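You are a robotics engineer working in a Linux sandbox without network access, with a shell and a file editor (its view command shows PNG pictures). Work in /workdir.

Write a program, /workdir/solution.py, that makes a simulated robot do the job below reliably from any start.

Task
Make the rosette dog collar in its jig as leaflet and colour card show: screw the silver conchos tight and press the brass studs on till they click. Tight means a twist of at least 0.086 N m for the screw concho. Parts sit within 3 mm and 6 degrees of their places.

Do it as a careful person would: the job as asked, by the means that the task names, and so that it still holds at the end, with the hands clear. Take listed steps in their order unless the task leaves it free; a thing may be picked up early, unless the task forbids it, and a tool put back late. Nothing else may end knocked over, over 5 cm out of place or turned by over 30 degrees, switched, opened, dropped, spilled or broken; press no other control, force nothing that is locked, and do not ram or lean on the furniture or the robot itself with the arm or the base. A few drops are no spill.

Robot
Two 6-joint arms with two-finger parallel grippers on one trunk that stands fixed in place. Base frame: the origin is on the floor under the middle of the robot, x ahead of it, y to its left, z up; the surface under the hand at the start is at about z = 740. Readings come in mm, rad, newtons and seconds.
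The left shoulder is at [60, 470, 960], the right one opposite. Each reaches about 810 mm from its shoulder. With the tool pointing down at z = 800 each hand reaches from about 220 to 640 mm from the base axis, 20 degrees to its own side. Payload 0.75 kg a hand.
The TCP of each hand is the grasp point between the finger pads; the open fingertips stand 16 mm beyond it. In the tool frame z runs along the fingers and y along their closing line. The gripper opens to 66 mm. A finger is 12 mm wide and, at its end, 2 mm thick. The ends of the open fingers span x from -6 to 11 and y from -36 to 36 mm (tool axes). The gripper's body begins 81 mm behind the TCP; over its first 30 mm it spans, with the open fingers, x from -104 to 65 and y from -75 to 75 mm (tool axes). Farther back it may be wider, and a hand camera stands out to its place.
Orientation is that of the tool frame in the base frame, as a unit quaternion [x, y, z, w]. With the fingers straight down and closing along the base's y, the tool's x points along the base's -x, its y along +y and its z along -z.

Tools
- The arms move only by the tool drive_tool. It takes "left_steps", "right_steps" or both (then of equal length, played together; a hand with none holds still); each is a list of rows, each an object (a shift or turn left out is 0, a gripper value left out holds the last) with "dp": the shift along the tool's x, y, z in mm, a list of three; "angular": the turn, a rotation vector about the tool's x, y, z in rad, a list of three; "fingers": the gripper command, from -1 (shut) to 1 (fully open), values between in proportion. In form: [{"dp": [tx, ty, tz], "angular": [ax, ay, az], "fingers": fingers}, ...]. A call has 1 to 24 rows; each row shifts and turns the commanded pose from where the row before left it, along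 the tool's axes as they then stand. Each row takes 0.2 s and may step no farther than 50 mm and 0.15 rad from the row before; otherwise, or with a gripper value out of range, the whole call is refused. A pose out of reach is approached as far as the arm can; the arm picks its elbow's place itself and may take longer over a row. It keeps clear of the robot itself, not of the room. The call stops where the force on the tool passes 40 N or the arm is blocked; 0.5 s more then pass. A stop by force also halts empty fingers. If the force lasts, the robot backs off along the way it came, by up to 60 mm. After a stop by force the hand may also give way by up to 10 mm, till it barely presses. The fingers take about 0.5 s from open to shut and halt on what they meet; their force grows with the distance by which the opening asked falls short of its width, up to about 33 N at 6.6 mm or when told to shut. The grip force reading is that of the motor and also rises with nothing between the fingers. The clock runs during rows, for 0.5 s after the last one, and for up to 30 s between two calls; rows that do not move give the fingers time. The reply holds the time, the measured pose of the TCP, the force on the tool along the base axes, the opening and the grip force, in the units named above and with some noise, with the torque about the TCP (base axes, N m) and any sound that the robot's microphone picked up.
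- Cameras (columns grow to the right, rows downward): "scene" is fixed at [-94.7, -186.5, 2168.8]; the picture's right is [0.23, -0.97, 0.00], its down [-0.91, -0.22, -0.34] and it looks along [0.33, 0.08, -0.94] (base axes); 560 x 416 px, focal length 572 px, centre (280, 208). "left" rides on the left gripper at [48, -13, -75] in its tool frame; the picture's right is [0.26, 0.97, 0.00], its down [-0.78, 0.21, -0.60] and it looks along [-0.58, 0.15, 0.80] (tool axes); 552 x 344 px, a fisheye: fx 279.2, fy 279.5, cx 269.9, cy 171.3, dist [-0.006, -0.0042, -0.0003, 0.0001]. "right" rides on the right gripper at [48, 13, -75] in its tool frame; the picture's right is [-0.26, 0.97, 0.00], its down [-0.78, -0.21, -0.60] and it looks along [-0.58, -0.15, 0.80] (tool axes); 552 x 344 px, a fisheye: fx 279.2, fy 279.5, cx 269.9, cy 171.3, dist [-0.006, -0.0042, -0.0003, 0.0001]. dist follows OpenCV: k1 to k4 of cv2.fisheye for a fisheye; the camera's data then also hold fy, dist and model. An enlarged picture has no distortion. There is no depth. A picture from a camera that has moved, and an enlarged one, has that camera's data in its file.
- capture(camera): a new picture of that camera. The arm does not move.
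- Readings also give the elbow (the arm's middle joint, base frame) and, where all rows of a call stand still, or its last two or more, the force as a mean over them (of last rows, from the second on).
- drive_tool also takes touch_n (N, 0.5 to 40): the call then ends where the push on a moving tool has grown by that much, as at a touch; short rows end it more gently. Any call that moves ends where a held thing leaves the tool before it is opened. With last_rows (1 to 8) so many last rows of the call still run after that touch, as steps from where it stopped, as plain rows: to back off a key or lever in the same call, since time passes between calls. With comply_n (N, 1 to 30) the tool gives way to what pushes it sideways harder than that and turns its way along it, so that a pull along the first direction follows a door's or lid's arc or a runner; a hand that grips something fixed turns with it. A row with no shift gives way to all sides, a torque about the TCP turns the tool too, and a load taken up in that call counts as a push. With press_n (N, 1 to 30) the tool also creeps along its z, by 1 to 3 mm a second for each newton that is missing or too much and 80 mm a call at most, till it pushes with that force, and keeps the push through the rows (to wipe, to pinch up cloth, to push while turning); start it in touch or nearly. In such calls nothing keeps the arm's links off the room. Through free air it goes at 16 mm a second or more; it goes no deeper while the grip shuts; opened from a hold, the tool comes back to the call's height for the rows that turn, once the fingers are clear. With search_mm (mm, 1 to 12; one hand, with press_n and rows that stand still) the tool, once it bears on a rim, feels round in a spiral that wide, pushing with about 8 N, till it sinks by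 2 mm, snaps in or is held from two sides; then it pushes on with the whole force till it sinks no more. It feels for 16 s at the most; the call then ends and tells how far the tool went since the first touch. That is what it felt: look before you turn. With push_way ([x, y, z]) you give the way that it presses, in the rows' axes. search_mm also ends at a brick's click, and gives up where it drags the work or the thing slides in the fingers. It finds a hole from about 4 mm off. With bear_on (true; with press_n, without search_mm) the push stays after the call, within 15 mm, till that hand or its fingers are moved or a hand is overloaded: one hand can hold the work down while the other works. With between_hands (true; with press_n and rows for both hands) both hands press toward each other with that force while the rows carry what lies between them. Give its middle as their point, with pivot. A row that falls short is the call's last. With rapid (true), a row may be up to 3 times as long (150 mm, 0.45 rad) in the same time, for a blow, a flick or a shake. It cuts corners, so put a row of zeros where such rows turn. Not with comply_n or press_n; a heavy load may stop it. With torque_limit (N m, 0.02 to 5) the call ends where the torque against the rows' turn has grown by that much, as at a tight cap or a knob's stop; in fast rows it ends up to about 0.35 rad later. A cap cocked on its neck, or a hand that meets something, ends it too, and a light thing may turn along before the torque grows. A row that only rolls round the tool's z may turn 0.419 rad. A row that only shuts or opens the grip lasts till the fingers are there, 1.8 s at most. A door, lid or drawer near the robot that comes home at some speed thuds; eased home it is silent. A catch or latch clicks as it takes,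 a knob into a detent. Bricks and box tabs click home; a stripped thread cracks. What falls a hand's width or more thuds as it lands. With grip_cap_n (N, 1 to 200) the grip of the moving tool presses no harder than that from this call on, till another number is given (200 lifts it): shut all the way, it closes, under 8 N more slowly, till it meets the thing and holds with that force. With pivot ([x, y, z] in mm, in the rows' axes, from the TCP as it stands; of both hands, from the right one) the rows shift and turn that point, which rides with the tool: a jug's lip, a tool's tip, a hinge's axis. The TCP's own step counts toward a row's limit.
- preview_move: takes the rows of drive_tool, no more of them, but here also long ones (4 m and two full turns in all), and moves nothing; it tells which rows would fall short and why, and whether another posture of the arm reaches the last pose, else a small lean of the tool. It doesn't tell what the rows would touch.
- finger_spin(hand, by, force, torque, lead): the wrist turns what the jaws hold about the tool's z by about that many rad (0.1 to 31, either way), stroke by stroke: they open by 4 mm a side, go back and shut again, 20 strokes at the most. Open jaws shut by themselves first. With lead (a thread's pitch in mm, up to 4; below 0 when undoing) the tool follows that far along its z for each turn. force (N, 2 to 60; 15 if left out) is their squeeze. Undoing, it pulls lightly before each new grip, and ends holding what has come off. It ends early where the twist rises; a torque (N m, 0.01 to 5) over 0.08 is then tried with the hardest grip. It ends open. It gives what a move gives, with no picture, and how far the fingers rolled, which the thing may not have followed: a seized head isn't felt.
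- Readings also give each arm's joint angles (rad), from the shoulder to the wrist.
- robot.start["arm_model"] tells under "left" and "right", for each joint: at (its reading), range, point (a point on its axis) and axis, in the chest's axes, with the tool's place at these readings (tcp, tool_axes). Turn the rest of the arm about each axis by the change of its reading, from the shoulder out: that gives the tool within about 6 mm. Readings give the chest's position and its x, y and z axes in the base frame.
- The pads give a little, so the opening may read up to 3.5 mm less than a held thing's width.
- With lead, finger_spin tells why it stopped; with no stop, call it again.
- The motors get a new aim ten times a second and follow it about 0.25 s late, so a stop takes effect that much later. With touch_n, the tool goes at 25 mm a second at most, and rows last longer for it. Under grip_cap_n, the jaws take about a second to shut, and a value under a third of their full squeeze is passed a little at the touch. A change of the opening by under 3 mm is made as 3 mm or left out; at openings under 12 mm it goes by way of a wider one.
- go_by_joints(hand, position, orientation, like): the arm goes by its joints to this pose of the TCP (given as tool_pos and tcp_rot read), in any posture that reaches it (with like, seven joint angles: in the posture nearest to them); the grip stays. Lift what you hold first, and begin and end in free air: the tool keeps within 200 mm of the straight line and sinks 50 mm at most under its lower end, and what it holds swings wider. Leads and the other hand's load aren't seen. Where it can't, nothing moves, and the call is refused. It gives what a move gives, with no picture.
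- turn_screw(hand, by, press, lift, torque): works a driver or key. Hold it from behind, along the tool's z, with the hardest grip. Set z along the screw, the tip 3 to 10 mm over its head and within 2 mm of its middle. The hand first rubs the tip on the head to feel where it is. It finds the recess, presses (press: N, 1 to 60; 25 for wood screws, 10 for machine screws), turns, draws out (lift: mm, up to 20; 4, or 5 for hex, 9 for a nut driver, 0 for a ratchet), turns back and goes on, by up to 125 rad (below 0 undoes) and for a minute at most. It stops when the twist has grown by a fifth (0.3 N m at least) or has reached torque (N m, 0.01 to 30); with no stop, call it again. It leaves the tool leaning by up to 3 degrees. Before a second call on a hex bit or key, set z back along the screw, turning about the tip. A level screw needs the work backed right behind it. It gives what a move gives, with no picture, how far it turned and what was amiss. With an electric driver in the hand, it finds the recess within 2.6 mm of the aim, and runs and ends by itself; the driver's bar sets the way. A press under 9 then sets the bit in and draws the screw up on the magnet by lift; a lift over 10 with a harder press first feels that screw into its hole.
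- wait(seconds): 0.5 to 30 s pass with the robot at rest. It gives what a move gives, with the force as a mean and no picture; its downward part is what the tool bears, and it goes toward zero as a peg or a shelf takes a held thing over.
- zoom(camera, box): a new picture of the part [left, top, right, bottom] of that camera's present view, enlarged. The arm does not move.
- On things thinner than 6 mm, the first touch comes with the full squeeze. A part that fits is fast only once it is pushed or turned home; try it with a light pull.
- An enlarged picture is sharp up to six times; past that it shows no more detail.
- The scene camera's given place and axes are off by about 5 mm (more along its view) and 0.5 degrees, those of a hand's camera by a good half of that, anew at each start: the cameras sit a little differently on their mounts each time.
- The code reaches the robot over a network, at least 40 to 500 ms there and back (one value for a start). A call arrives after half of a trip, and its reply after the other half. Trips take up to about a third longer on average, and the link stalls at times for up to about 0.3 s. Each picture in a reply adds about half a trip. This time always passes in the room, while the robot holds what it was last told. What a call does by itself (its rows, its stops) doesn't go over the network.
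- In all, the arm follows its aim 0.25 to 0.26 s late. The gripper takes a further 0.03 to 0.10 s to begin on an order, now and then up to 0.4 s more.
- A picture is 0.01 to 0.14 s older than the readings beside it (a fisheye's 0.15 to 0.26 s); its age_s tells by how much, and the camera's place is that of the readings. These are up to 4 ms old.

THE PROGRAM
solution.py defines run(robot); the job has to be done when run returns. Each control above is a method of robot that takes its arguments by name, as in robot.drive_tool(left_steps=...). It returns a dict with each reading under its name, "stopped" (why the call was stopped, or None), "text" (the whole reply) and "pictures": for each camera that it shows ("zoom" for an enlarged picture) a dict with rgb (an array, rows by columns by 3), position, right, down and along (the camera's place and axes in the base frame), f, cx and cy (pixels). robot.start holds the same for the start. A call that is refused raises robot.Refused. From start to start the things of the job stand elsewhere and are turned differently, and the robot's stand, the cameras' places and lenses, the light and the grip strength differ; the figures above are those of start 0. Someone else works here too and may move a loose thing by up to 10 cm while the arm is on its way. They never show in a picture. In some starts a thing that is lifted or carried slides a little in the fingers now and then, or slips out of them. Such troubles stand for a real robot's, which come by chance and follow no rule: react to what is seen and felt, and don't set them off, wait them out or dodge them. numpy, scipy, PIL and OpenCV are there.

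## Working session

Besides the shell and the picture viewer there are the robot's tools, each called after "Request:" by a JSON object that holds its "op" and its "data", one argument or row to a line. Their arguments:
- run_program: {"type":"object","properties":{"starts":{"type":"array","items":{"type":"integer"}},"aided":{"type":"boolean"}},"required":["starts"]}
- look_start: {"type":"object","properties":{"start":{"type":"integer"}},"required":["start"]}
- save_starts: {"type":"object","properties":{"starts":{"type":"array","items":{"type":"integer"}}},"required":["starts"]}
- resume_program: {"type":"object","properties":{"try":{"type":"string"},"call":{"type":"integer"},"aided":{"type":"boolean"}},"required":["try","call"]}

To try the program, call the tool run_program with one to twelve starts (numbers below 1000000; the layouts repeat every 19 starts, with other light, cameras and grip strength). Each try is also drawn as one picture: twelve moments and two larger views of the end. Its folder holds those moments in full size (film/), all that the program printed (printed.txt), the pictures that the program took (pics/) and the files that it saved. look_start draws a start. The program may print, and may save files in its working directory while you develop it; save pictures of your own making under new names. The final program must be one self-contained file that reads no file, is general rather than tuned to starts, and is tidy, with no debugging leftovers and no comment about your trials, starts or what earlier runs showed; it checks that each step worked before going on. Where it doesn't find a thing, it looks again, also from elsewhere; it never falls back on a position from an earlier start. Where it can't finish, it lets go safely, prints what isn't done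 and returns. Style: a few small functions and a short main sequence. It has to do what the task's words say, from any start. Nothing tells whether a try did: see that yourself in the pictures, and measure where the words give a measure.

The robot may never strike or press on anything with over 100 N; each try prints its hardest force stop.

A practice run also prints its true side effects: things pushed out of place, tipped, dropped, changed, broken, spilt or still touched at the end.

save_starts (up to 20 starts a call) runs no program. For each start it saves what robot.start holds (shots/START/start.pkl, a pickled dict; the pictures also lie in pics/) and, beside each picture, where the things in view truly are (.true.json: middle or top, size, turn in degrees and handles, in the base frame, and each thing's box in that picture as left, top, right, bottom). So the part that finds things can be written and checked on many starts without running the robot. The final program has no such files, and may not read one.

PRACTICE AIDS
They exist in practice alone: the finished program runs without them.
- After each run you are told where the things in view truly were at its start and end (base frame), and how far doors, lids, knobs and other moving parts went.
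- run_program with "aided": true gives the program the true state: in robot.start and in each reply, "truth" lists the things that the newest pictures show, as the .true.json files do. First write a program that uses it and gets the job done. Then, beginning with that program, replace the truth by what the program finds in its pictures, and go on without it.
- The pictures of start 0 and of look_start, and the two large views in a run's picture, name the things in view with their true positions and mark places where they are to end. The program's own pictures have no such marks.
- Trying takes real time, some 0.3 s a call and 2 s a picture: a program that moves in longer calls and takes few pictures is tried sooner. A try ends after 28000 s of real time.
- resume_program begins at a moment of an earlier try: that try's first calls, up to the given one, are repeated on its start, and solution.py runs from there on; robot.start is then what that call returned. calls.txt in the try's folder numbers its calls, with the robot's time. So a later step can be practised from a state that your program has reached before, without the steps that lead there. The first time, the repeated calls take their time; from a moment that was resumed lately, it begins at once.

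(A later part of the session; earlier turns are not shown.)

Request:
{"op": "run_program", "data": {
  "starts": [19,21,22,24,25,26,28,29]
}}

```text
start 19: the program ran to its end; ended at 334 s after 132 calls; force stops 0; side effects: none; picture: runs/028_start19/film.png
truly, at the start (base frame, mm): face strap middle [429.0, -85.0, 756.0], turned -83.0 degrees; large leather rosette middle [447.0, 282.0, 760.0], turned -101.0 degrees; large leather rosette middle [436.0, 225.0, 760.0], turned -101.0 degrees; large leather rosette middle [458.0, 339.0, 760.0], turned -101.0 degrees; small leather rosette middle [377.0, 236.0, 760.0], turned -101.0 degrees; small leather rosette middle [399.0, 350.0, 760.0], turned -101.0 degrees; small leather rosette middle [388.0, 293.0, 760.0], turned -101.0 degrees; screw concho middle [480.0, -343.0, 745.0], turned 40.0 degrees; screw concho middle [416.0, -292.0, 745.0], turned 136.0 degrees; screw concho middle [364.0, -263.0, 745.0], turned -39.0 degrees; brass stud middle [386.0, 126.0, 746.0], turned -35.0 degrees; brass stud middle [319.0, 48.0, 746.0], turned 32.0 degrees; brass stud middle [347.0, -219.0, 746.0], turned -170.0 degrees; brass stud middle [494.0, -411.0, 746.0], turned -100.0 degrees; brass stud middle [372.0, -59.0, 746.0], turned -155.0 degrees; brass stud middle [355.0, -416.0, 746.0], turned 139.0 degrees
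truly, at the end (base frame, mm): face strap middle [537.0, -30.0, 758.0], turned -90.0 degrees; large leather rosette middle [447.0, 282.0, 760.0], turned -101.0 degrees; large leather rosette middle [436.0, 225.0, 760.0], turned -101.0 degrees; large leather rosette middle [458.0, 339.0, 760.0], turned -101.0 degrees; small leather rosette middle [377.0, 236.0, 760.0], turned -101.0 degrees; small leather rosette middle [399.0, 350.0, 760.0], turned -101.0 degrees; small leather rosette middle [388.0, 293.0, 760.0], turned -101.0 degrees; screw concho middle [480.0, -343.0, 745.0], turned 40.0 degrees; screw concho middle [416.0, -292.0, 745.0], turned 136.0 degrees; screw concho middle [364.0, -263.0, 745.0], turned -39.0 degrees; brass stud middle [386.0, 126.0, 746.0], turned -35.0 degrees; brass stud middle [319.0, 48.0, 746.0], turned 32.0 degrees; brass stud middle [347.0, -219.0, 746.0], turned -170.0 degrees; brass stud middle [494.0, -411.0, 746.0], turned -100.0 degrees; brass stud middle [372.0, -59.0, 746.0], turned -155.0 degrees; brass stud middle [355.0, -416.0, 746.0], turned 139.0 degrees
jig [531.39 -30.15] [53] 15
  long#58 jig [530.61 -32.55 754.86] d [-0.78 -2.4  -1.14] [0.64 0.   0.14] c 0.76
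  long#62 strap [422.4  -85.2  756.43] d [-0.02  0.79 -1.57] [-0.12 -0.01  0.3 ] c 0.90
  long#64 strap [422.35 -85.52 756.2 ] d [-0.05 -0.32 -0.22] [ 0.39  0.05 -0.03] c 0.93
  settle#66 True 1 calls, off [0.13 0.77 0.12] 0.7 deg
  long#69 strap [420.61 -85.81 786.38] d [-1.47  0.03 -0.16] [-0.17 -0.02  0.17] c 0.81
  long#71 strap [532.49 -33.21 789.85] d [-0.1   0.08  0.38] [-0. -0.  0.] c 0.71
  long#73 strap [531.47 -31.91 782.55] d [ 0.3  -0.29 -0.13] [-0.   -0.    0.07] c 0.75
  settle#79 True 6 calls, off [ 0.15 -0.13  0.61] 0.3 deg
  lower#86 True 7 calls, off [-0.65 -0.25 -0.39] 0.3 deg
  long#89 strap [530.3  -32.93 758.77] d [-0.31 -0.39 -0.09] [-0.27 -0.   -0.18] c 0.87
CHECKPOINT None 89
  round#96 post [534.4  118.12 764.46] d [ 3.01 -3.74  0.06] c 0.66
  round#100 post [534.18  91.38 764.26] d [ 2.79 -3.47 -0.14] c 0.59
  round#104 post [533.53  50.24 773.46] d [ 2.14 -4.61  0.06] c 0.27
  round#108 post [534.06   8.41 764.48] d [ 2.67 -3.94  0.08] c 0.65
  round#116 post [530.66 -32.6  773.55] d [-0.72 -2.45  0.15] c 0.72
  round#120 post [530.46 -74.86 764.31] d [-0.93 -2.22 -0.09] c 0.84
  round#124 post [ 530.39 -117.06  773.49] d [-1.   -1.91  0.09] c 0.70
  round#128 post [ 530.09 -156.83  764.55] d [-1.3  -1.69  0.15] c 0.87
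  round#132 post [ 530.12 -184.1   764.55] d [-1.27 -1.95  0.15] c 0.87

start 21: the program ran to its end; ended at 367 s after 147 calls; force stops 0; side effects: none; picture: runs/028_start21/film.png
truly, at the start (base frame, mm): face strap middle [507.0, 35.0, 756.0], turned -87.0 degrees; large leather rosette middle [489.0, 305.0, 760.0], turned -92.0 degrees; large leather rosette middle [488.0, 247.0, 760.0], turned -92.0 degrees; large leather rosette middle [491.0, 363.0, 760.0], turned -92.0 degrees; small leather rosette middle [428.0, 249.0, 760.0], turned -92.0 degrees; small leather rosette middle [431.0, 365.0, 760.0], turned -92.0 degrees; small leather rosette middle [429.0, 307.0, 760.0], turned -92.0 degrees; screw concho middle [412.0, -36.0, 745.0], turned -126.0 degrees; screw concho middle [428.0, -282.0, 745.0], turned 111.0 degrees; screw concho middle [596.0, -427.0, 745.0], turned 110.0 degrees; brass stud middle [430.0, 45.0, 746.0], turned 66.0 degrees; brass stud middle [610.0, 303.0, 746.0], turned -113.0 degrees; brass stud middle [451.0, 177.0, 746.0], turned 142.0 degrees; brass stud middle [529.0, -201.0, 746.0], turned 125.0 degrees; brass stud middle [606.0, -277.0, 746.0], turned 8.0 degrees; brass stud middle [494.0, -177.0, 746.0], turned 156.0 degrees
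truly, at the end (base frame, mm): face strap middle [587.0, 19.0, 758.0], turned -90.0 degrees; large leather rosette middle [489.0, 305.0, 760.0], turned -92.0 degrees; large leather rosette middle [488.0, 247.0, 760.0], turned -92.0 degrees; large leather rosette middle [491.0, 363.0, 760.0], turned -92.0 degrees; small leather rosette middle [428.0, 249.0, 760.0], turned -92.0 degrees; small leather rosette middle [431.0, 365.0, 760.0], turned -92.0 degrees; small leather rosette middle [429.0, 307.0, 760.0], turned -92.0 degrees; screw concho middle [412.0, -36.0, 745.0], turned -126.0 degrees; screw concho middle [428.0, -282.0, 745.0], turned 111.0 degrees; brass stud middle [430.0, 45.0, 746.0], turned 66.0 degrees; brass stud middle [610.0, 303.0, 746.0], turned -113.0 degrees; brass stud middle [451.0, 177.0, 746.0], turned 142.0 degrees; brass stud middle [529.0, -201.0, 746.0], turned 125.0 degrees; brass stud middle [606.0, -277.0, 746.0], turned 8.0 degrees; brass stud middle [494.0, -177.0, 746.0], turned 156.0 degrees; collar strap middle [586.0, 11.0, 763.0], turned -90.0 degrees
jig [590.08  22.63] [52] 15
  long#58 jig [589.29  22.63 755.38] d [-0.78 -0.   -0.62] [-0.1  0.  -0.1] c 0.76
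  long#62 strap [510.7   36.36 755.96] d [-0.19  0.24 -2.04] [ 0.15  0.01 -0.46] c 0.91
  long#64 strap [511.09  36.38 755.95] d [ 0.39  0.02 -0.01] [ 0.2   0.01 -0.06] c 0.93
  settle#69 True 4 calls, off [0.39 0.37 0.34] 0.4 deg
  long#72 strap [511.25  37.92 785.15] d [ 0.6  -0.18  0.45] [-0.86 -0.04 -0.69] c 0.75
  long#74 strap [590.   22.  790.4] d [-0.07  0.13 -0.77] [ 0.98  0.   -0.04] c 0.74
  long#76 strap [591.27  21.36 784.78] d [ 0.09 -0.15  0.  ] [-0.08  0.    0.03] c 0.81
  settle#90 False 14 calls, off [ 2.21 -0.99  6.75] 0.8 deg
  lower#98 True 8 calls, off [-0.02 -1.02 -0.61] 0.6 deg
  long#101 strap [588.88  21.32 758.62] d [-0.41 -1.31 -0.76] [ 0.54 -0.   -0.01] c 0.87
CHECKPOINT None 101
  round#105 post [589.13 174.21 764.35] d [-0.94 -0.42 -0.05] c 0.76
  round#109 post [588.95 147.42 764.39] d [-1.12 -0.21 -0.01] c 0.75
  round#115 post [588.83 105.58 773.55] d [-1.24 -2.05  0.15] c 0.61
  round#119 post [588.34  63.66 764.33] d [-1.74 -1.48 -0.07] c 0.72
  round#123 post [587.9   21.76 773.51] d [-2.18 -0.87  0.11] c 0.61
  round#132 post [590.49 -19.03 764.5 ] d [0.42 0.84 0.1 ] c 0.77
  round#139 post [591.57 -62.33 773.49] d [1.49 0.04 0.09] c 0.64
  round#143 post [ 590.78 -102.09  764.55] d [0.7  0.28 0.15] c 0.80
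  round#147 post [ 591.22 -129.05  764.55] d [1.15 0.32 0.15] c 0.79

start 22: the program ran to its end; ended at 349 s after 136 calls; force stops 0; side effects: none; picture: runs/028_start22/film.png
truly, at the start (base frame, mm): face strap middle [439.0, -31.0, 756.0], turned -89.0 degrees; large leather rosette middle [443.0, 244.0, 760.0], turned -114.0 degrees; large leather rosette middle [419.0, 191.0, 760.0], turned -114.0 degrees; large leather rosette middle [466.0, 297.0, 760.0], turned -114.0 degrees; small leather rosette middle [364.0, 215.0, 760.0], turned -114.0 degrees; small leather rosette middle [411.0, 321.0, 760.0], turned -114.0 degrees; small leather rosette middle [388.0, 268.0, 760.0], turned -114.0 degrees; screw concho middle [343.0, -168.0, 745.0], turned 134.0 degrees; screw concho middle [383.0, -110.0, 745.0], turned 17.0 degrees; screw concho middle [422.0, -335.0, 745.0], turned -161.0 degrees; brass stud middle [386.0, -47.0, 746.0], turned 87.0 degrees; brass stud middle [396.0, -222.0, 746.0], turned 108.0 degrees; brass stud middle [551.0, 246.0, 746.0], turned -37.0 degrees; brass stud middle [470.0, -318.0, 746.0], turned 118.0 degrees; brass stud middle [430.0, -282.0, 746.0], turned 13.0 degrees; brass stud middle [371.0, -332.0, 746.0], turned -75.0 degrees
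truly, at the end (base frame, mm): face strap middle [537.0, -30.0, 758.0], turned -90.0 degrees; large leather rosette middle [443.0, 244.0, 760.0], turned -114.0 degrees; large leather rosette middle [419.0, 191.0, 760.0], turned -114.0 degrees; large leather rosette middle [466.0, 297.0, 760.0], turned -114.0 degrees; small leather rosette middle [364.0, 215.0, 760.0], turned -114.0 degrees; small leather rosette middle [411.0, 321.0, 760.0], turned -114.0 degrees; small leather rosette middle [388.0, 268.0, 760.0], turned -114.0 degrees; screw concho middle [343.0, -168.0, 745.0], turned 134.0 degrees; screw concho middle [383.0, -110.0, 745.0], turned 17.0 degrees; screw concho middle [422.0, -335.0, 745.0], turned -161.0 degrees; brass stud middle [386.0, -47.0, 746.0], turned 87.0 degrees; brass stud middle [396.0, -222.0, 746.0], turned 108.0 degrees; brass stud middle [470.0, -318.0, 746.0], turned 118.0 degrees; brass stud middle [430.0, -282.0, 746.0], turned 13.0 degrees; brass stud middle [371.0, -332.0, 746.0], turned -75.0 degrees; collar strap middle [537.0, -38.0, 763.0], turned -90.0 degrees
jig [531.04 -29.3 ] [53] 15
  long#58 jig [531.15 -30.84 754.73] d [ 0.12 -1.54 -1.27] [0.36 0.   0.4 ] c 0.73
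  long#62 strap [433.64 -31.93 756.2 ] d [-0.07 -1.2  -1.8 ] [0.28 0.   0.26] c 0.92
  long#64 strap [434.76 -31.87 756.18] d [ 1.13  0.06 -0.03] [-0.1  -0.    0.26] c 0.93
  settle#68 True 3 calls, off [-0.16 -0.02 -0.8 ] 1.0 deg
  long#71 strap [436.92 -33.94 785.03] d [ 2.25  0.08 -0.15] [-0.11 -0.   -0.44] c 0.68
  long#73 strap [531.39 -28.21 790.88] d [-0.46  0.24  0.12] [0.2  0.   0.01] c 0.75
  long#75 strap [533.26 -32.36 781.04] d [ 0.18 -0.25 -0.34] [0.11 0.   0.02] c 0.74
  settle#79 True 4 calls, off [-0.41 -0.18  0.24] 1.2 deg
  lower#88 True 9 calls, off [-0.69 -0.4   0.24] 0.3 deg
  long#91 strap [530.94 -31.19 758.51] d [-0.21 -0.35 -0.21] [0.34 0.   0.07] c 0.85
CHECKPOINT None 91
  round#98 post [532.1  120.19 764.5 ] d [ 1.06 -2.51  0.1 ] c 0.71
  round#102 post [531.82  93.47 764.48] d [ 0.78 -2.23  0.08] c 0.72
  round#106 post [531.38  53.56 773.55] d [ 0.34 -2.14  0.15] c 0.60
  round#110 post [530.99  11.26 764.34] d [-0.04 -1.94 -0.06] c 0.71
  round#118 post [529.49 -30.64 773.45] d [-1.55 -1.34  0.05] c 0.61
  round#122 post [529.81 -72.22 764.53] d [-1.22 -0.42  0.13] c 0.68
  round#126 post [ 529.81 -114.48  773.54] d [-1.22 -0.18  0.14] c 0.61
  round#132 post [ 532.63 -156.19  764.55] d [ 1.59 -1.89  0.15] c 0.86
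  round#136 post [ 532.55 -183.15  764.32] d [ 1.52 -1.85 -0.08] c 0.66

start 24: the program ran to its end; ended at 336 s after 134 calls; force stops 0; side effects: none; picture: runs/028_start24/film.png
truly, at the start (base frame, mm): face strap middle [507.0, -24.0, 756.0], turned -87.0 degrees; large leather rosette middle [502.0, 263.0, 760.0], turned -92.0 degrees; large leather rosette middle [500.0, 205.0, 760.0], turned -92.0 degrees; large leather rosette middle [504.0, 321.0, 760.0], turned -92.0 degrees; small leather rosette middle [440.0, 207.0, 760.0], turned -92.0 degrees; small leather rosette middle [444.0, 323.0, 760.0], turned -92.0 degrees; small leather rosette middle [442.0, 265.0, 760.0], turned -92.0 degrees; screw concho middle [639.0, -459.0, 745.0], turned -166.0 degrees; screw concho middle [481.0, -275.0, 745.0], turned 48.0 degrees; screw concho middle [586.0, -403.0, 745.0], turned 23.0 degrees; brass stud middle [396.0, 384.0, 746.0], turned 122.0 degrees; brass stud middle [386.0, 165.0, 746.0], turned -60.0 degrees; brass stud middle [405.0, 51.0, 746.0], turned 5.0 degrees; brass stud middle [392.0, -58.0, 746.0], turned -111.0 degrees; brass stud middle [366.0, -107.0, 746.0], turned -123.0 degrees; brass stud middle [493.0, -208.0, 746.0], turned -87.0 degrees
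truly, at the end (base frame, mm): face strap middle [586.0, -31.0, 758.0], turned -90.0 degrees; large leather rosette middle [502.0, 263.0, 760.0], turned -92.0 degrees; large leather rosette middle [500.0, 205.0, 760.0], turned -92.0 degrees; large leather rosette middle [504.0, 321.0, 760.0], turned -92.0 degrees; small leather rosette middle [440.0, 207.0, 760.0], turned -92.0 degrees; small leather rosette middle [444.0, 323.0, 760.0], turned -92.0 degrees; small leather rosette middle [442.0, 265.0, 760.0], turned -92.0 degrees; screw concho middle [639.0, -459.0, 745.0], turned -166.0 degrees; screw concho middle [481.0, -275.0, 745.0], turned 48.0 degrees; screw concho middle [586.0, -403.0, 745.0], turned 23.0 degrees; brass stud middle [396.0, 384.0, 746.0], turned 122.0 degrees; brass stud middle [386.0, 165.0, 746.0], turned -60.0 degrees; brass stud middle [405.0, 51.0, 746.0], turned 5.0 degrees; brass stud middle [392.0, -58.0, 746.0], turned -111.0 degrees; brass stud middle [366.0, -107.0, 746.0], turned -123.0 degrees; brass stud middle [493.0, -208.0, 746.0], turned -87.0 degrees
jig [581.75 -31.05] [54] 15
  long#59 jig [582.64 -33.34 755.65] d [ 0.89 -2.29 -0.35] [0.31 0.   0.15] c 0.75
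  long#63 strap [503.11 -27.24 757.53] d [ 1.32 -2.12 -0.47] [0.53 0.03 0.4 ] c 0.92
  long#65 strap [503.38 -27.46 756.73] d [ 0.28 -0.22 -0.8 ] [-0.07 -0.   -0.04] c 0.92
  settle#67 True 1 calls, off [ 0.7  -0.16  0.09] 0.1 deg
  long#70 strap [505.38 -24.99 788.07] d [1.36 1.28 1.47] [ 0.53  0.03 -0.09] c 0.71
  long#72 strap [581.53 -32.94 789.71] d [0.04 0.35 0.26] [-0.38 -0.   -0.06] c 0.78
  long#74 strap [585.56 -33.94 783.7 ] d [-0.12 -0.12 -0.09] [-0.71 -0.   -0.09] c 0.84
  settle#83 True 9 calls, off [-0.05 -0.26  0.66] 1.2 deg
  lower#86 True 3 calls, off [-0.55 -0.87  0.25] 0.4 deg
  long#89 strap [582.33 -34.51 759.5 ] d [-0.31 -1.17 -0.14] [-0.27 -0.   -0.25] c 0.85
CHECKPOINT None 89
  round#97 post [581.99 118.26 764.53] d [ 0.25 -2.69  0.13] c 0.74
  round#101 post [581.58  91.71 764.3 ] d [-0.17 -2.23 -0.1 ] c 0.76
  round#105 post [581.41  51.64 773.54] d [-0.34 -2.3   0.14] c 0.63
  round#109 post [581.53   9.8  764.45] d [-0.22 -1.64  0.05] c 0.80
  round#118 post [581.88 -32.29 773.54] d [ 0.13 -1.24  0.14] c 0.68
  round#122 post [581.79 -74.54 764.4 ] d [ 0.04 -0.99 -0.  ] c 0.79
  round#126 post [ 581.82 -116.59  773.52] d [ 0.07 -0.54  0.12] c 0.64
  round#130 post [ 582.16 -156.66  764.55] d [ 0.41 -0.61  0.15] c 0.88
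  round#134 post [ 582.05 -183.26  764.54] d [ 0.3  -0.21  0.14] c 0.88

start 25: the program ran to its end; ended at 340 s after 131 calls; force stops 0; side effects: none; picture: runs/028_start25/film.png
truly, at the start (base frame, mm): face strap middle [403.0, -75.0, 756.0], turned -90.0 degrees; large leather rosette middle [403.0, 222.0, 760.0], turned -94.0 degrees; large leather rosette middle [399.0, 164.0, 760.0], turned -94.0 degrees; large leather rosette middle [408.0, 280.0, 760.0], turned -94.0 degrees; small leather rosette middle [339.0, 169.0, 760.0], turned -94.0 degrees; small leather rosette middle [348.0, 284.0, 760.0], turned -94.0 degrees; small leather rosette middle [344.0, 227.0, 760.0], turned -94.0 degrees; screw concho middle [378.0, -343.0, 745.0], turned 56.0 degrees; screw concho middle [386.0, -474.0, 745.0], turned 95.0 degrees; screw concho middle [417.0, -389.0, 745.0], turned -11.0 degrees; brass stud middle [342.0, -97.0, 746.0], turned -42.0 degrees; brass stud middle [357.0, 4.0, 746.0], turned 22.0 degrees; brass stud middle [369.0, -300.0, 746.0], turned 167.0 degrees; brass stud middle [298.0, -263.0, 746.0], turned -12.0 degrees; brass stud middle [284.0, -181.0, 746.0], turned 34.0 degrees; brass stud middle [349.0, -206.0, 746.0], turned -74.0 degrees
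truly, at the end (base frame, mm): face strap middle [486.0, -80.0, 758.0], turned -90.0 degrees; large leather rosette middle [403.0, 222.0, 760.0], turned -94.0 degrees; large leather rosette middle [399.0, 164.0, 760.0], turned -94.0 degrees; large leather rosette middle [408.0, 280.0, 760.0], turned -94.0 degrees; small leather rosette middle [339.0, 169.0, 760.0], turned -94.0 degrees; small leather rosette middle [348.0, 284.0, 760.0], turned -94.0 degrees; small leather rosette middle [344.0, 227.0, 760.0], turned -94.0 degrees; screw concho middle [378.0, -343.0, 745.0], turned 56.0 degrees; screw concho middle [417.0, -389.0, 745.0], turned -11.0 degrees; brass stud middle [342.0, -97.0, 746.0], turned -42.0 degrees; brass stud middle [357.0, 4.0, 746.0], turned 22.0 degrees; brass stud middle [369.0, -300.0, 746.0], turned 167.0 degrees; brass stud middle [298.0, -263.0, 746.0], turned -12.0 degrees; brass stud middle [284.0, -181.0, 746.0], turned 34.0 degrees; brass stud middle [349.0, -206.0, 746.0], turned -74.0 degrees; collar strap middle [487.0, -89.0, 763.0], turned -90.0 degrees
jig [481.55 -78.13] [51] 15
  long#56 jig [482.65 -75.09 758.94] d [1.1  3.04 2.94] [-0.14  0.   -0.06] c 0.72
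  long#60 strap [398.06 -73.1  759.11] d [-0.63  0.36  1.11] [-0.09  0.   -0.44] c 0.90
  long#62 strap [398.38 -73.4  760.21] d [ 0.32 -0.3   1.1 ] [ 0.39 -0.   -0.04] c 0.94
  settle#64 True 1 calls, off [-0.18 -0.24 -0.4 ] 0.1 deg
  long#67 strap [400.41 -72.15 787.53] d [ 0.53  0.63 -0.34] [-0.42  0.01 -0.08] c 0.72
  long#69 strap [480.28 -73.16 793.92] d [ 0.53 -0.29 -0.27] [ 0.01  0.   -0.11] c 0.77
  long#71 strap [483.05 -74.56 785.45] d [0.13 0.17 0.03] [ 0.18  0.   -0.06] c 0.75
  settle#76 True 5 calls, off [-0.16  0.13 -0.18] 0.4 deg
  lower#85 True 9 calls, off [-0.05 -0.12 -0.42] 0.1 deg
  long#88 strap [481.66 -75.13 762.35] d [-0.99 -0.05 -0.59] [ 0.25 -0.   -0.03] c 0.85
CHECKPOINT None 88
  round#95 post [481.15  73.76 764.52] d [-0.4  -0.11  0.12] c 0.76
  round#99 post [481.14  46.84 764.55] d [-0.41 -0.03  0.15] c 0.75
  round#103 post [481.07   7.05 773.51] d [-0.48  0.18  0.11] c 0.69
  round#111 post [482.9  -33.28 764.48] d [1.35 2.35 0.08] c 0.74
  round#115 post [482.8  -75.91 773.55] d [1.25 2.21 0.15] c 0.66
  round#119 post [ 482.89 -118.31  764.55] d [1.34 2.32 0.15] c 0.78
  round#123 post [ 483.36 -160.78  773.48] d [1.81 2.35 0.08] c 0.66
  round#127 post [ 483.1  -201.25  764.43] d [1.55 1.87 0.03] c 0.81
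  round#131 post [ 483.08 -228.15  764.53] d [1.53 1.97 0.13] c 0.80

start 26: the program ran to its end; ended at 381 s after 134 calls; force stops 0; side effects: none; picture: runs/028_start26/film.png
truly, at the start (base frame, mm): face strap middle [414.0, -47.0, 756.0], turned -86.0 degrees; large leather rosette middle [425.0, 280.0, 760.0], turned -85.0 degrees; large leather rosette middle [430.0, 223.0, 760.0], turned -85.0 degrees; large leather rosette middle [419.0, 338.0, 760.0], turned -85.0 degrees; small leather rosette middle [370.0, 217.0, 760.0], turned -85.0 degrees; small leather rosette middle [359.0, 332.0, 760.0], turned -85.0 degrees; small leather rosette middle [365.0, 275.0, 760.0], turned -85.0 degrees; screw concho middle [444.0, -322.0, 745.0], turned -50.0 degrees; screw concho middle [438.0, -248.0, 745.0], turned -106.0 degrees; screw concho middle [397.0, -359.0, 745.0], turned 135.0 degrees; brass stud middle [336.0, 70.0, 746.0], turned 152.0 degrees; brass stud middle [351.0, -72.0, 746.0], turned -61.0 degrees; brass stud middle [564.0, 294.0, 746.0], turned -83.0 degrees; brass stud middle [396.0, -252.0, 746.0], turned -108.0 degrees; brass stud middle [390.0, -296.0, 746.0], turned -103.0 degrees; brass stud middle [470.0, 62.0, 746.0], turned -65.0 degrees
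truly, at the end (base frame, mm): face strap middle [537.0, -30.0, 758.0], turned -90.0 degrees; large leather rosette middle [425.0, 280.0, 760.0], turned -85.0 degrees; large leather rosette middle [430.0, 223.0, 760.0], turned -85.0 degrees; large leather rosette middle [419.0, 338.0, 760.0], turned -85.0 degrees; small leather rosette middle [370.0, 217.0, 760.0], turned -85.0 degrees; small leather rosette middle [359.0, 332.0, 760.0], turned -85.0 degrees; small leather rosette middle [365.0, 275.0, 760.0], turned -85.0 degrees; screw concho middle [444.0, -322.0, 745.0], turned -50.0 degrees; screw concho middle [438.0, -248.0, 745.0], turned -106.0 degrees; screw concho middle [397.0, -359.0, 745.0], turned 135.0 degrees; brass stud middle [336.0, 70.0, 746.0], turned 152.0 degrees; brass stud middle [351.0, -72.0, 746.0], turned -61.0 degrees; brass stud middle [564.0, 294.0, 746.0], turned -83.0 degrees; brass stud middle [396.0, -252.0, 746.0], turned -108.0 degrees; brass stud middle [390.0, -296.0, 746.0], turned -103.0 degrees; brass stud middle [470.0, 62.0, 746.0], turned -65.0 degrees
jig [530.9  -28.43] [54] 15
  long#59 jig [531.89 -30.36 755.57] d [ 0.99 -1.92 -0.43] [ 0.09  0.   -0.08] c 0.77
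  long#63 strap [408.45 -48.38 756.24] d [ 0.29 -3.53 -1.76] [0.36 0.03 0.16] c 0.88
  long#65 strap [408.42 -48.27 756.57] d [-0.03  0.11  0.33] [-0.18 -0.01 -0.01] c 0.94
  settle#69 True 3 calls, off [-0.41 -0.44 -0.45] 0.6 deg
  long#72 strap [407.65 -46.94 788.46] d [-1.11  0.67  0.24] [-0.09 -0.01  0.05] c 0.77
  long#74 strap [533.19 -29.18 789.99] d [ 0.64  0.35 -0.05] [ 0.11 -0.    0.05] c 0.77
  long#76 strap [533.79 -30.69 783.47] d [-0.63 -0.31 -0.49] [ 0.07 -0.   -0.07] c 0.78
  settle#77 True 1 calls, off [0.31 0.03 0.26] 0.5 deg
  lower#83 True 6 calls, off [ 0.17 -0.06  0.13] 0.2 deg
  long#86 strap [532.18 -30.41 758.77] d [ 0.29 -0.06 -0.8 ] [ 0.16 -0.    0.05] c 0.89
CHECKPOINT None 86
  round#94 post [531.81 123.83 764.25] d [ 0.91  0.26 -0.15] c 0.39
  round#98 post [531.49  96.92 764.28] d [ 0.59  0.35 -0.12] c 0.63
  round#104 post [531.    55.84 773.26] d [ 0.1  -0.72 -0.14] c 0.51
  round#108 post [530.68  13.49 764.46] d [-0.22 -0.58  0.06] c 0.48
  round#116 post [531.06 -28.67 773.46] d [ 0.16 -0.24  0.06] c 0.43
  round#120 post [531.32 -70.84 764.33] d [ 0.42  0.09 -0.07] c 0.49
  round#124 post [ 531.6  -113.17  773.46] d [0.7  0.26 0.06] c 0.41
  round#130 post [ 531.74 -155.94  764.41] d [ 0.84 -2.51  0.01] c 0.80
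  round#134 post [ 531.58 -182.9   764.45] d [ 0.68 -2.47  0.05] c 0.51

start 28: the program crashed; ended at 243 s after 72 calls; force stops 1, the hardest at 40 N; side effects: collar face is still touched; picture: runs/028_start28/film.png
truly, at the start (base frame, mm): face strap middle [501.0, 16.0, 756.0], turned -90.0 degrees; large leather rosette middle [492.0, 315.0, 760.0], turned -92.0 degrees; large leather rosette middle [490.0, 257.0, 760.0], turned -92.0 degrees; large leather rosette middle [494.0, 373.0, 760.0], turned -92.0 degrees; small leather rosette middle [430.0, 259.0, 760.0], turned -92.0 degrees; small leather rosette middle [435.0, 375.0, 760.0], turned -92.0 degrees; small leather rosette middle [432.0, 317.0, 760.0], turned -92.0 degrees; screw concho middle [441.0, -150.0, 745.0], turned -64.0 degrees; screw concho middle [596.0, -286.0, 745.0], turned 72.0 degrees; screw concho middle [461.0, -224.0, 745.0], turned -176.0 degrees; brass stud middle [440.0, -78.0, 746.0], turned 73.0 degrees; brass stud middle [390.0, -29.0, 746.0], turned 135.0 degrees; brass stud middle [389.0, -132.0, 746.0], turned -151.0 degrees; brass stud middle [450.0, 181.0, 746.0], turned 53.0 degrees; brass stud middle [525.0, -376.0, 746.0], turned 147.0 degrees; brass stud middle [546.0, 128.0, 746.0], turned -11.0 degrees
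truly, at the end (base frame, mm): face strap middle [592.0, 17.0, 817.0], turned -90.0 degrees; large leather rosette middle [492.0, 315.0, 760.0], turned -92.0 degrees; large leather rosette middle [490.0, 257.0, 760.0], turned -92.0 degrees; large leather rosette middle [494.0, 373.0, 760.0], turned -92.0 degrees; small leather rosette middle [430.0, 259.0, 760.0], turned -92.0 degrees; small leather rosette middle [435.0, 375.0, 760.0], turned -92.0 degrees; small leather rosette middle [432.0, 317.0, 760.0], turned -92.0 degrees; screw concho middle [441.0, -150.0, 745.0], turned -64.0 degrees; screw concho middle [596.0, -286.0, 745.0], turned 72.0 degrees; screw concho middle [461.0, -224.0, 745.0], turned -176.0 degrees; brass stud middle [440.0, -78.0, 746.0], turned 73.0 degrees; brass stud middle [390.0, -29.0, 746.0], turned 135.0 degrees; brass stud middle [389.0, -132.0, 746.0], turned -151.0 degrees; brass stud middle [450.0, 181.0, 746.0], turned 53.0 degrees; brass stud middle [525.0, -376.0, 746.0], turned 147.0 degrees; brass stud middle [546.0, 128.0, 746.0], turned -11.0 degrees
jig [576.16  21.02] [54] 15
  long#60 jig [576.96  19.73 755.79] d [ 0.8  -1.29 -0.21] [ 0.    0.   -0.32] c 0.74
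  long#64 strap [490.35  15.71 756.71] d [ 0.76 -0.52 -1.29] [-0.13  0.   -0.16] c 0.89
  long#66 strap [490.03  15.87 756.71] d [-0.32  0.15 -0.  ] [-0.   -0.   -0.04] c 0.92
  settle#68 True 1 calls, off [ 0.74  0.19 -0.61] 0.2 deg
  long#71 strap [491.94  17.37 785.6 ] d [1.55 0.08 1.3 ] [-0.61 -0.    0.21] c 0.68
  # 72 stopped in row 7 (left hand): the force on the tool passed its limit at 40 N (the readings are from  []
Traceback (most recent call last):
  File "solution.py", line 1189, in run
    try: main(robot)
         ~~~~^^^^^^^
  File "solution.py", line 1195, in main
    lay_strap(B,mid,ax)
    ~~~~~~~~~^^^^^^^^^^
  File "solution.py", line 949, in lay_strap
    arm.glide(*pose(gap))
    ~~~~~~~~~^^^^^^^^^^^^
  File "solution.py", line 481, in glide
    self.follow([self.solve(p0 + s * (place - p0), r0 @ turn(s * twist)) for s in shares], opening)
    ~~~~~~~~~~~^^^^^^^^^^^^^^^^^^^^^^^^^^^^^^^^^^^^^^^^^^^^^^^^^^^^^^^^^^^^^^^^^^^^^^^^^^^^^^^^^^^^
  File "solution.py", line 468, in follow
    self.play(aims + aims[-1:], opening)
    ~~~~~~~~~^^^^^^^^^^^^^^^^^^^^^^^^^^^
  File "solution.py", line 1132, in _pl
    r=_play(s,aims,*a,**k); LOG.append(('play',s.side,dict(aim=s.aim.copy(),q=s.q.copy(),tip=s.true_pose()[0],force=s.reply[s.side+'_force'],torque=s.reply[s.side+'_wrist_torque'],call=CALLS[0],tag=TAG[0],width=s.width,errors=s.errors))); return r
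  File "solution.py", line 454, in play
    raise Trouble(self.reply['stopped'])
<run_path>.Trouble: stopped in row 7 (left hand): the force on the tool passed its limit at 40 N (the readings are from after the stop); the commanded pose is now the measured one

start 29: the program crashed; ended at 279 s after 98 calls; force stops 0; side effects: collar face is still touched; picture: runs/028_start29/film.png
truly, at the start (base frame, mm): face strap middle [507.0, -34.0, 756.0], turned -91.0 degrees; large leather rosette middle [489.0, 293.0, 760.0], turned -102.0 degrees; large leather rosette middle [477.0, 237.0, 760.0], turned -102.0 degrees; large leather rosette middle [502.0, 350.0, 760.0], turned -102.0 degrees; small leather rosette middle [418.0, 249.0, 760.0], turned -102.0 degrees; small leather rosette middle [443.0, 363.0, 760.0], turned -102.0 degrees; small leather rosette middle [431.0, 306.0, 760.0], turned -102.0 degrees; screw concho middle [418.0, -11.0, 745.0], turned -104.0 degrees; screw concho middle [501.0, -245.0, 745.0], turned -20.0 degrees; screw concho middle [547.0, -361.0, 745.0], turned -165.0 degrees; brass stud middle [444.0, 90.0, 746.0], turned 74.0 degrees; brass stud middle [458.0, 43.0, 746.0], turned -109.0 degrees; brass stud middle [388.0, 65.0, 746.0], turned -79.0 degrees; brass stud middle [407.0, -213.0, 746.0], turned -176.0 degrees; brass stud middle [464.0, -397.0, 746.0], turned -106.0 degrees; brass stud middle [452.0, -163.0, 746.0], turned 69.0 degrees
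truly, at the end (base frame, mm): face strap middle [575.0, -31.0, 766.0], turned -90.0 degrees; large leather rosette middle [489.0, 293.0, 760.0], turned -102.0 degrees; large leather rosette middle [477.0, 237.0, 760.0], turned -102.0 degrees; large leather rosette middle [502.0, 350.0, 760.0], turned -102.0 degrees; small leather rosette middle [418.0, 249.0, 760.0], turned -102.0 degrees; small leather rosette middle [443.0, 363.0, 760.0], turned -102.0 degrees; small leather rosette middle [431.0, 306.0, 760.0], turned -102.0 degrees; screw concho middle [418.0, -11.0, 745.0], turned -104.0 degrees; screw concho middle [501.0, -245.0, 745.0], turned -20.0 degrees; screw concho middle [547.0, -361.0, 745.0], turned -165.0 degrees; brass stud middle [444.0, 90.0, 746.0], turned 74.0 degrees; brass stud middle [458.0, 43.0, 746.0], turned -109.0 degrees; brass stud middle [388.0, 65.0, 746.0], turned -79.0 degrees; brass stud middle [407.0, -213.0, 746.0], turned -176.0 degrees; brass stud middle [464.0, -397.0, 746.0], turned -106.0 degrees; brass stud middle [452.0, -163.0, 746.0], turned 69.0 degrees
jig [582.69 -27.94] [54] 15
  long#59 jig [587.98 -26.94 758.52] d [5.3  1.   2.52] [ 0.16 -0.   -0.47] c 0.71
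  long#63 strap [504.14 -35.51 759.  ] d [ 0.43 -0.78  1.  ] [ 0.   0.  -0.1] c 0.91
  long#65 strap [504.9  -35.48 759.32] d [0.77 0.03 0.32] [ 0.1  -0.   -0.02] c 0.92
  settle#69 True 3 calls, off [ 0.03 -0.18 -0.23] 0.4 deg
  long#72 strap [503.09 -37.39 784.37] d [-0.79 -0.31  0.73] [ 0.37 -0.01 -0.13] c 0.83
  long#74 strap [592.01 -25.05 801.17] d [-1.03 -0.84 -3.75] [-0.48  0.    0.04] c 0.70
  long#76 strap [585.15 -29.06 780.27] d [1.3  0.61 3.39] [ 0.32 -0.    0.02] c 0.78
  # 87  ['right hand out of reach, approached as far as the arm can: row 1 (row 1: joint 2 at its end (1 is at the shoulder); short by 20.0 mm and 0.035 rad)']
  settle#90 False 14 calls, off [ 1.56 -1.28 -0.75] 0.6 deg
  # 93  ['right hand out of reach, approached as far as the arm can: row 1 (row 1: joint 2 at its end (1 is at the shoulder); short by 4.0 mm and 0.017 rad)']
  lower#95 False 5 calls, off [-0.36 -0.76 14.28] 0.8 deg
  long#98 strap [590.25 -26.34 759.89] d [ 2.27  0.6  -2.63] [-1.44  0.01 -0.06] c 0.25
Traceback (most recent call last):
  File "solution.py", line 1189, in run
    try: main(robot)
         ~~~~^^^^^^^
  File "solution.py", line 1195, in main
    lay_strap(B,mid,ax)
    ~~~~~~~~~^^^^^^^^^^
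  File "solution.py", line 956, in lay_strap
    require(clarity > 0.5 and norm(middle - seat - 4 * UP) < 3, 'the strap does not lie on its posts')
    ~~~~~~~^^^^^^^^^^^^^^^^^^^^^^^^^^^^^^^^^^^^^^^^^^^^^^^^^^^^^^^^^^^^^^^^^^^^^^^^^^^^^^^^^^^^^^^^^^^
  File "solution.py", line 28, in require
    raise Trouble(complaint)
<run_path>.Trouble: the strap does not lie on its posts
```

```bash
cd /workdir; wc -l src/*.py dev/*.py | tail -50
```

```text
   142 src/a_geom.py
   246 src/b_view.py
   147 src/c_arm.py
    83 src/d_plan.py
   100 src/e_survey.py
   138 src/f_bench.py
   100 src/g_strap.py
   164 src/h_carry.py
    64 dev/arm0.py
    23 dev/e1.py
    36 dev/e10.py
    19 dev/e11.py
    23 dev/e12.py
    42 dev/e13.py
     5 dev/e14.py
    28 dev/e15.py
     7 dev/e16.py
     8 dev/e17.py
    22 dev/e2.py
    26 dev/e3.py
     7 dev/e4.py
     9 dev/e5.py
    21 dev/e6.py
    10 dev/e7.py
    18 dev/e8.py
    25 dev/e9.py
    73 dev/fit0.py
    71 dev/hook.py
    25 dev/k1.py
    25 dev/kin.py
    99 dev/lib0.py
    12 dev/load.py
    25 dev/ov.py
    17 dev/sv.py
    33 dev/t1.py
    28 dev/t2.py
    14 dev/t20.py
    39 dev/t3.py
    66 dev/t4.py
     7 dev/t5.py
    18 dev/t6.py
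    32 dev/t7.py
    12 dev/t8.py
    11 dev/t9.py
     9 dev/v1.py
    33 dev/x1.py
  2162 total
```

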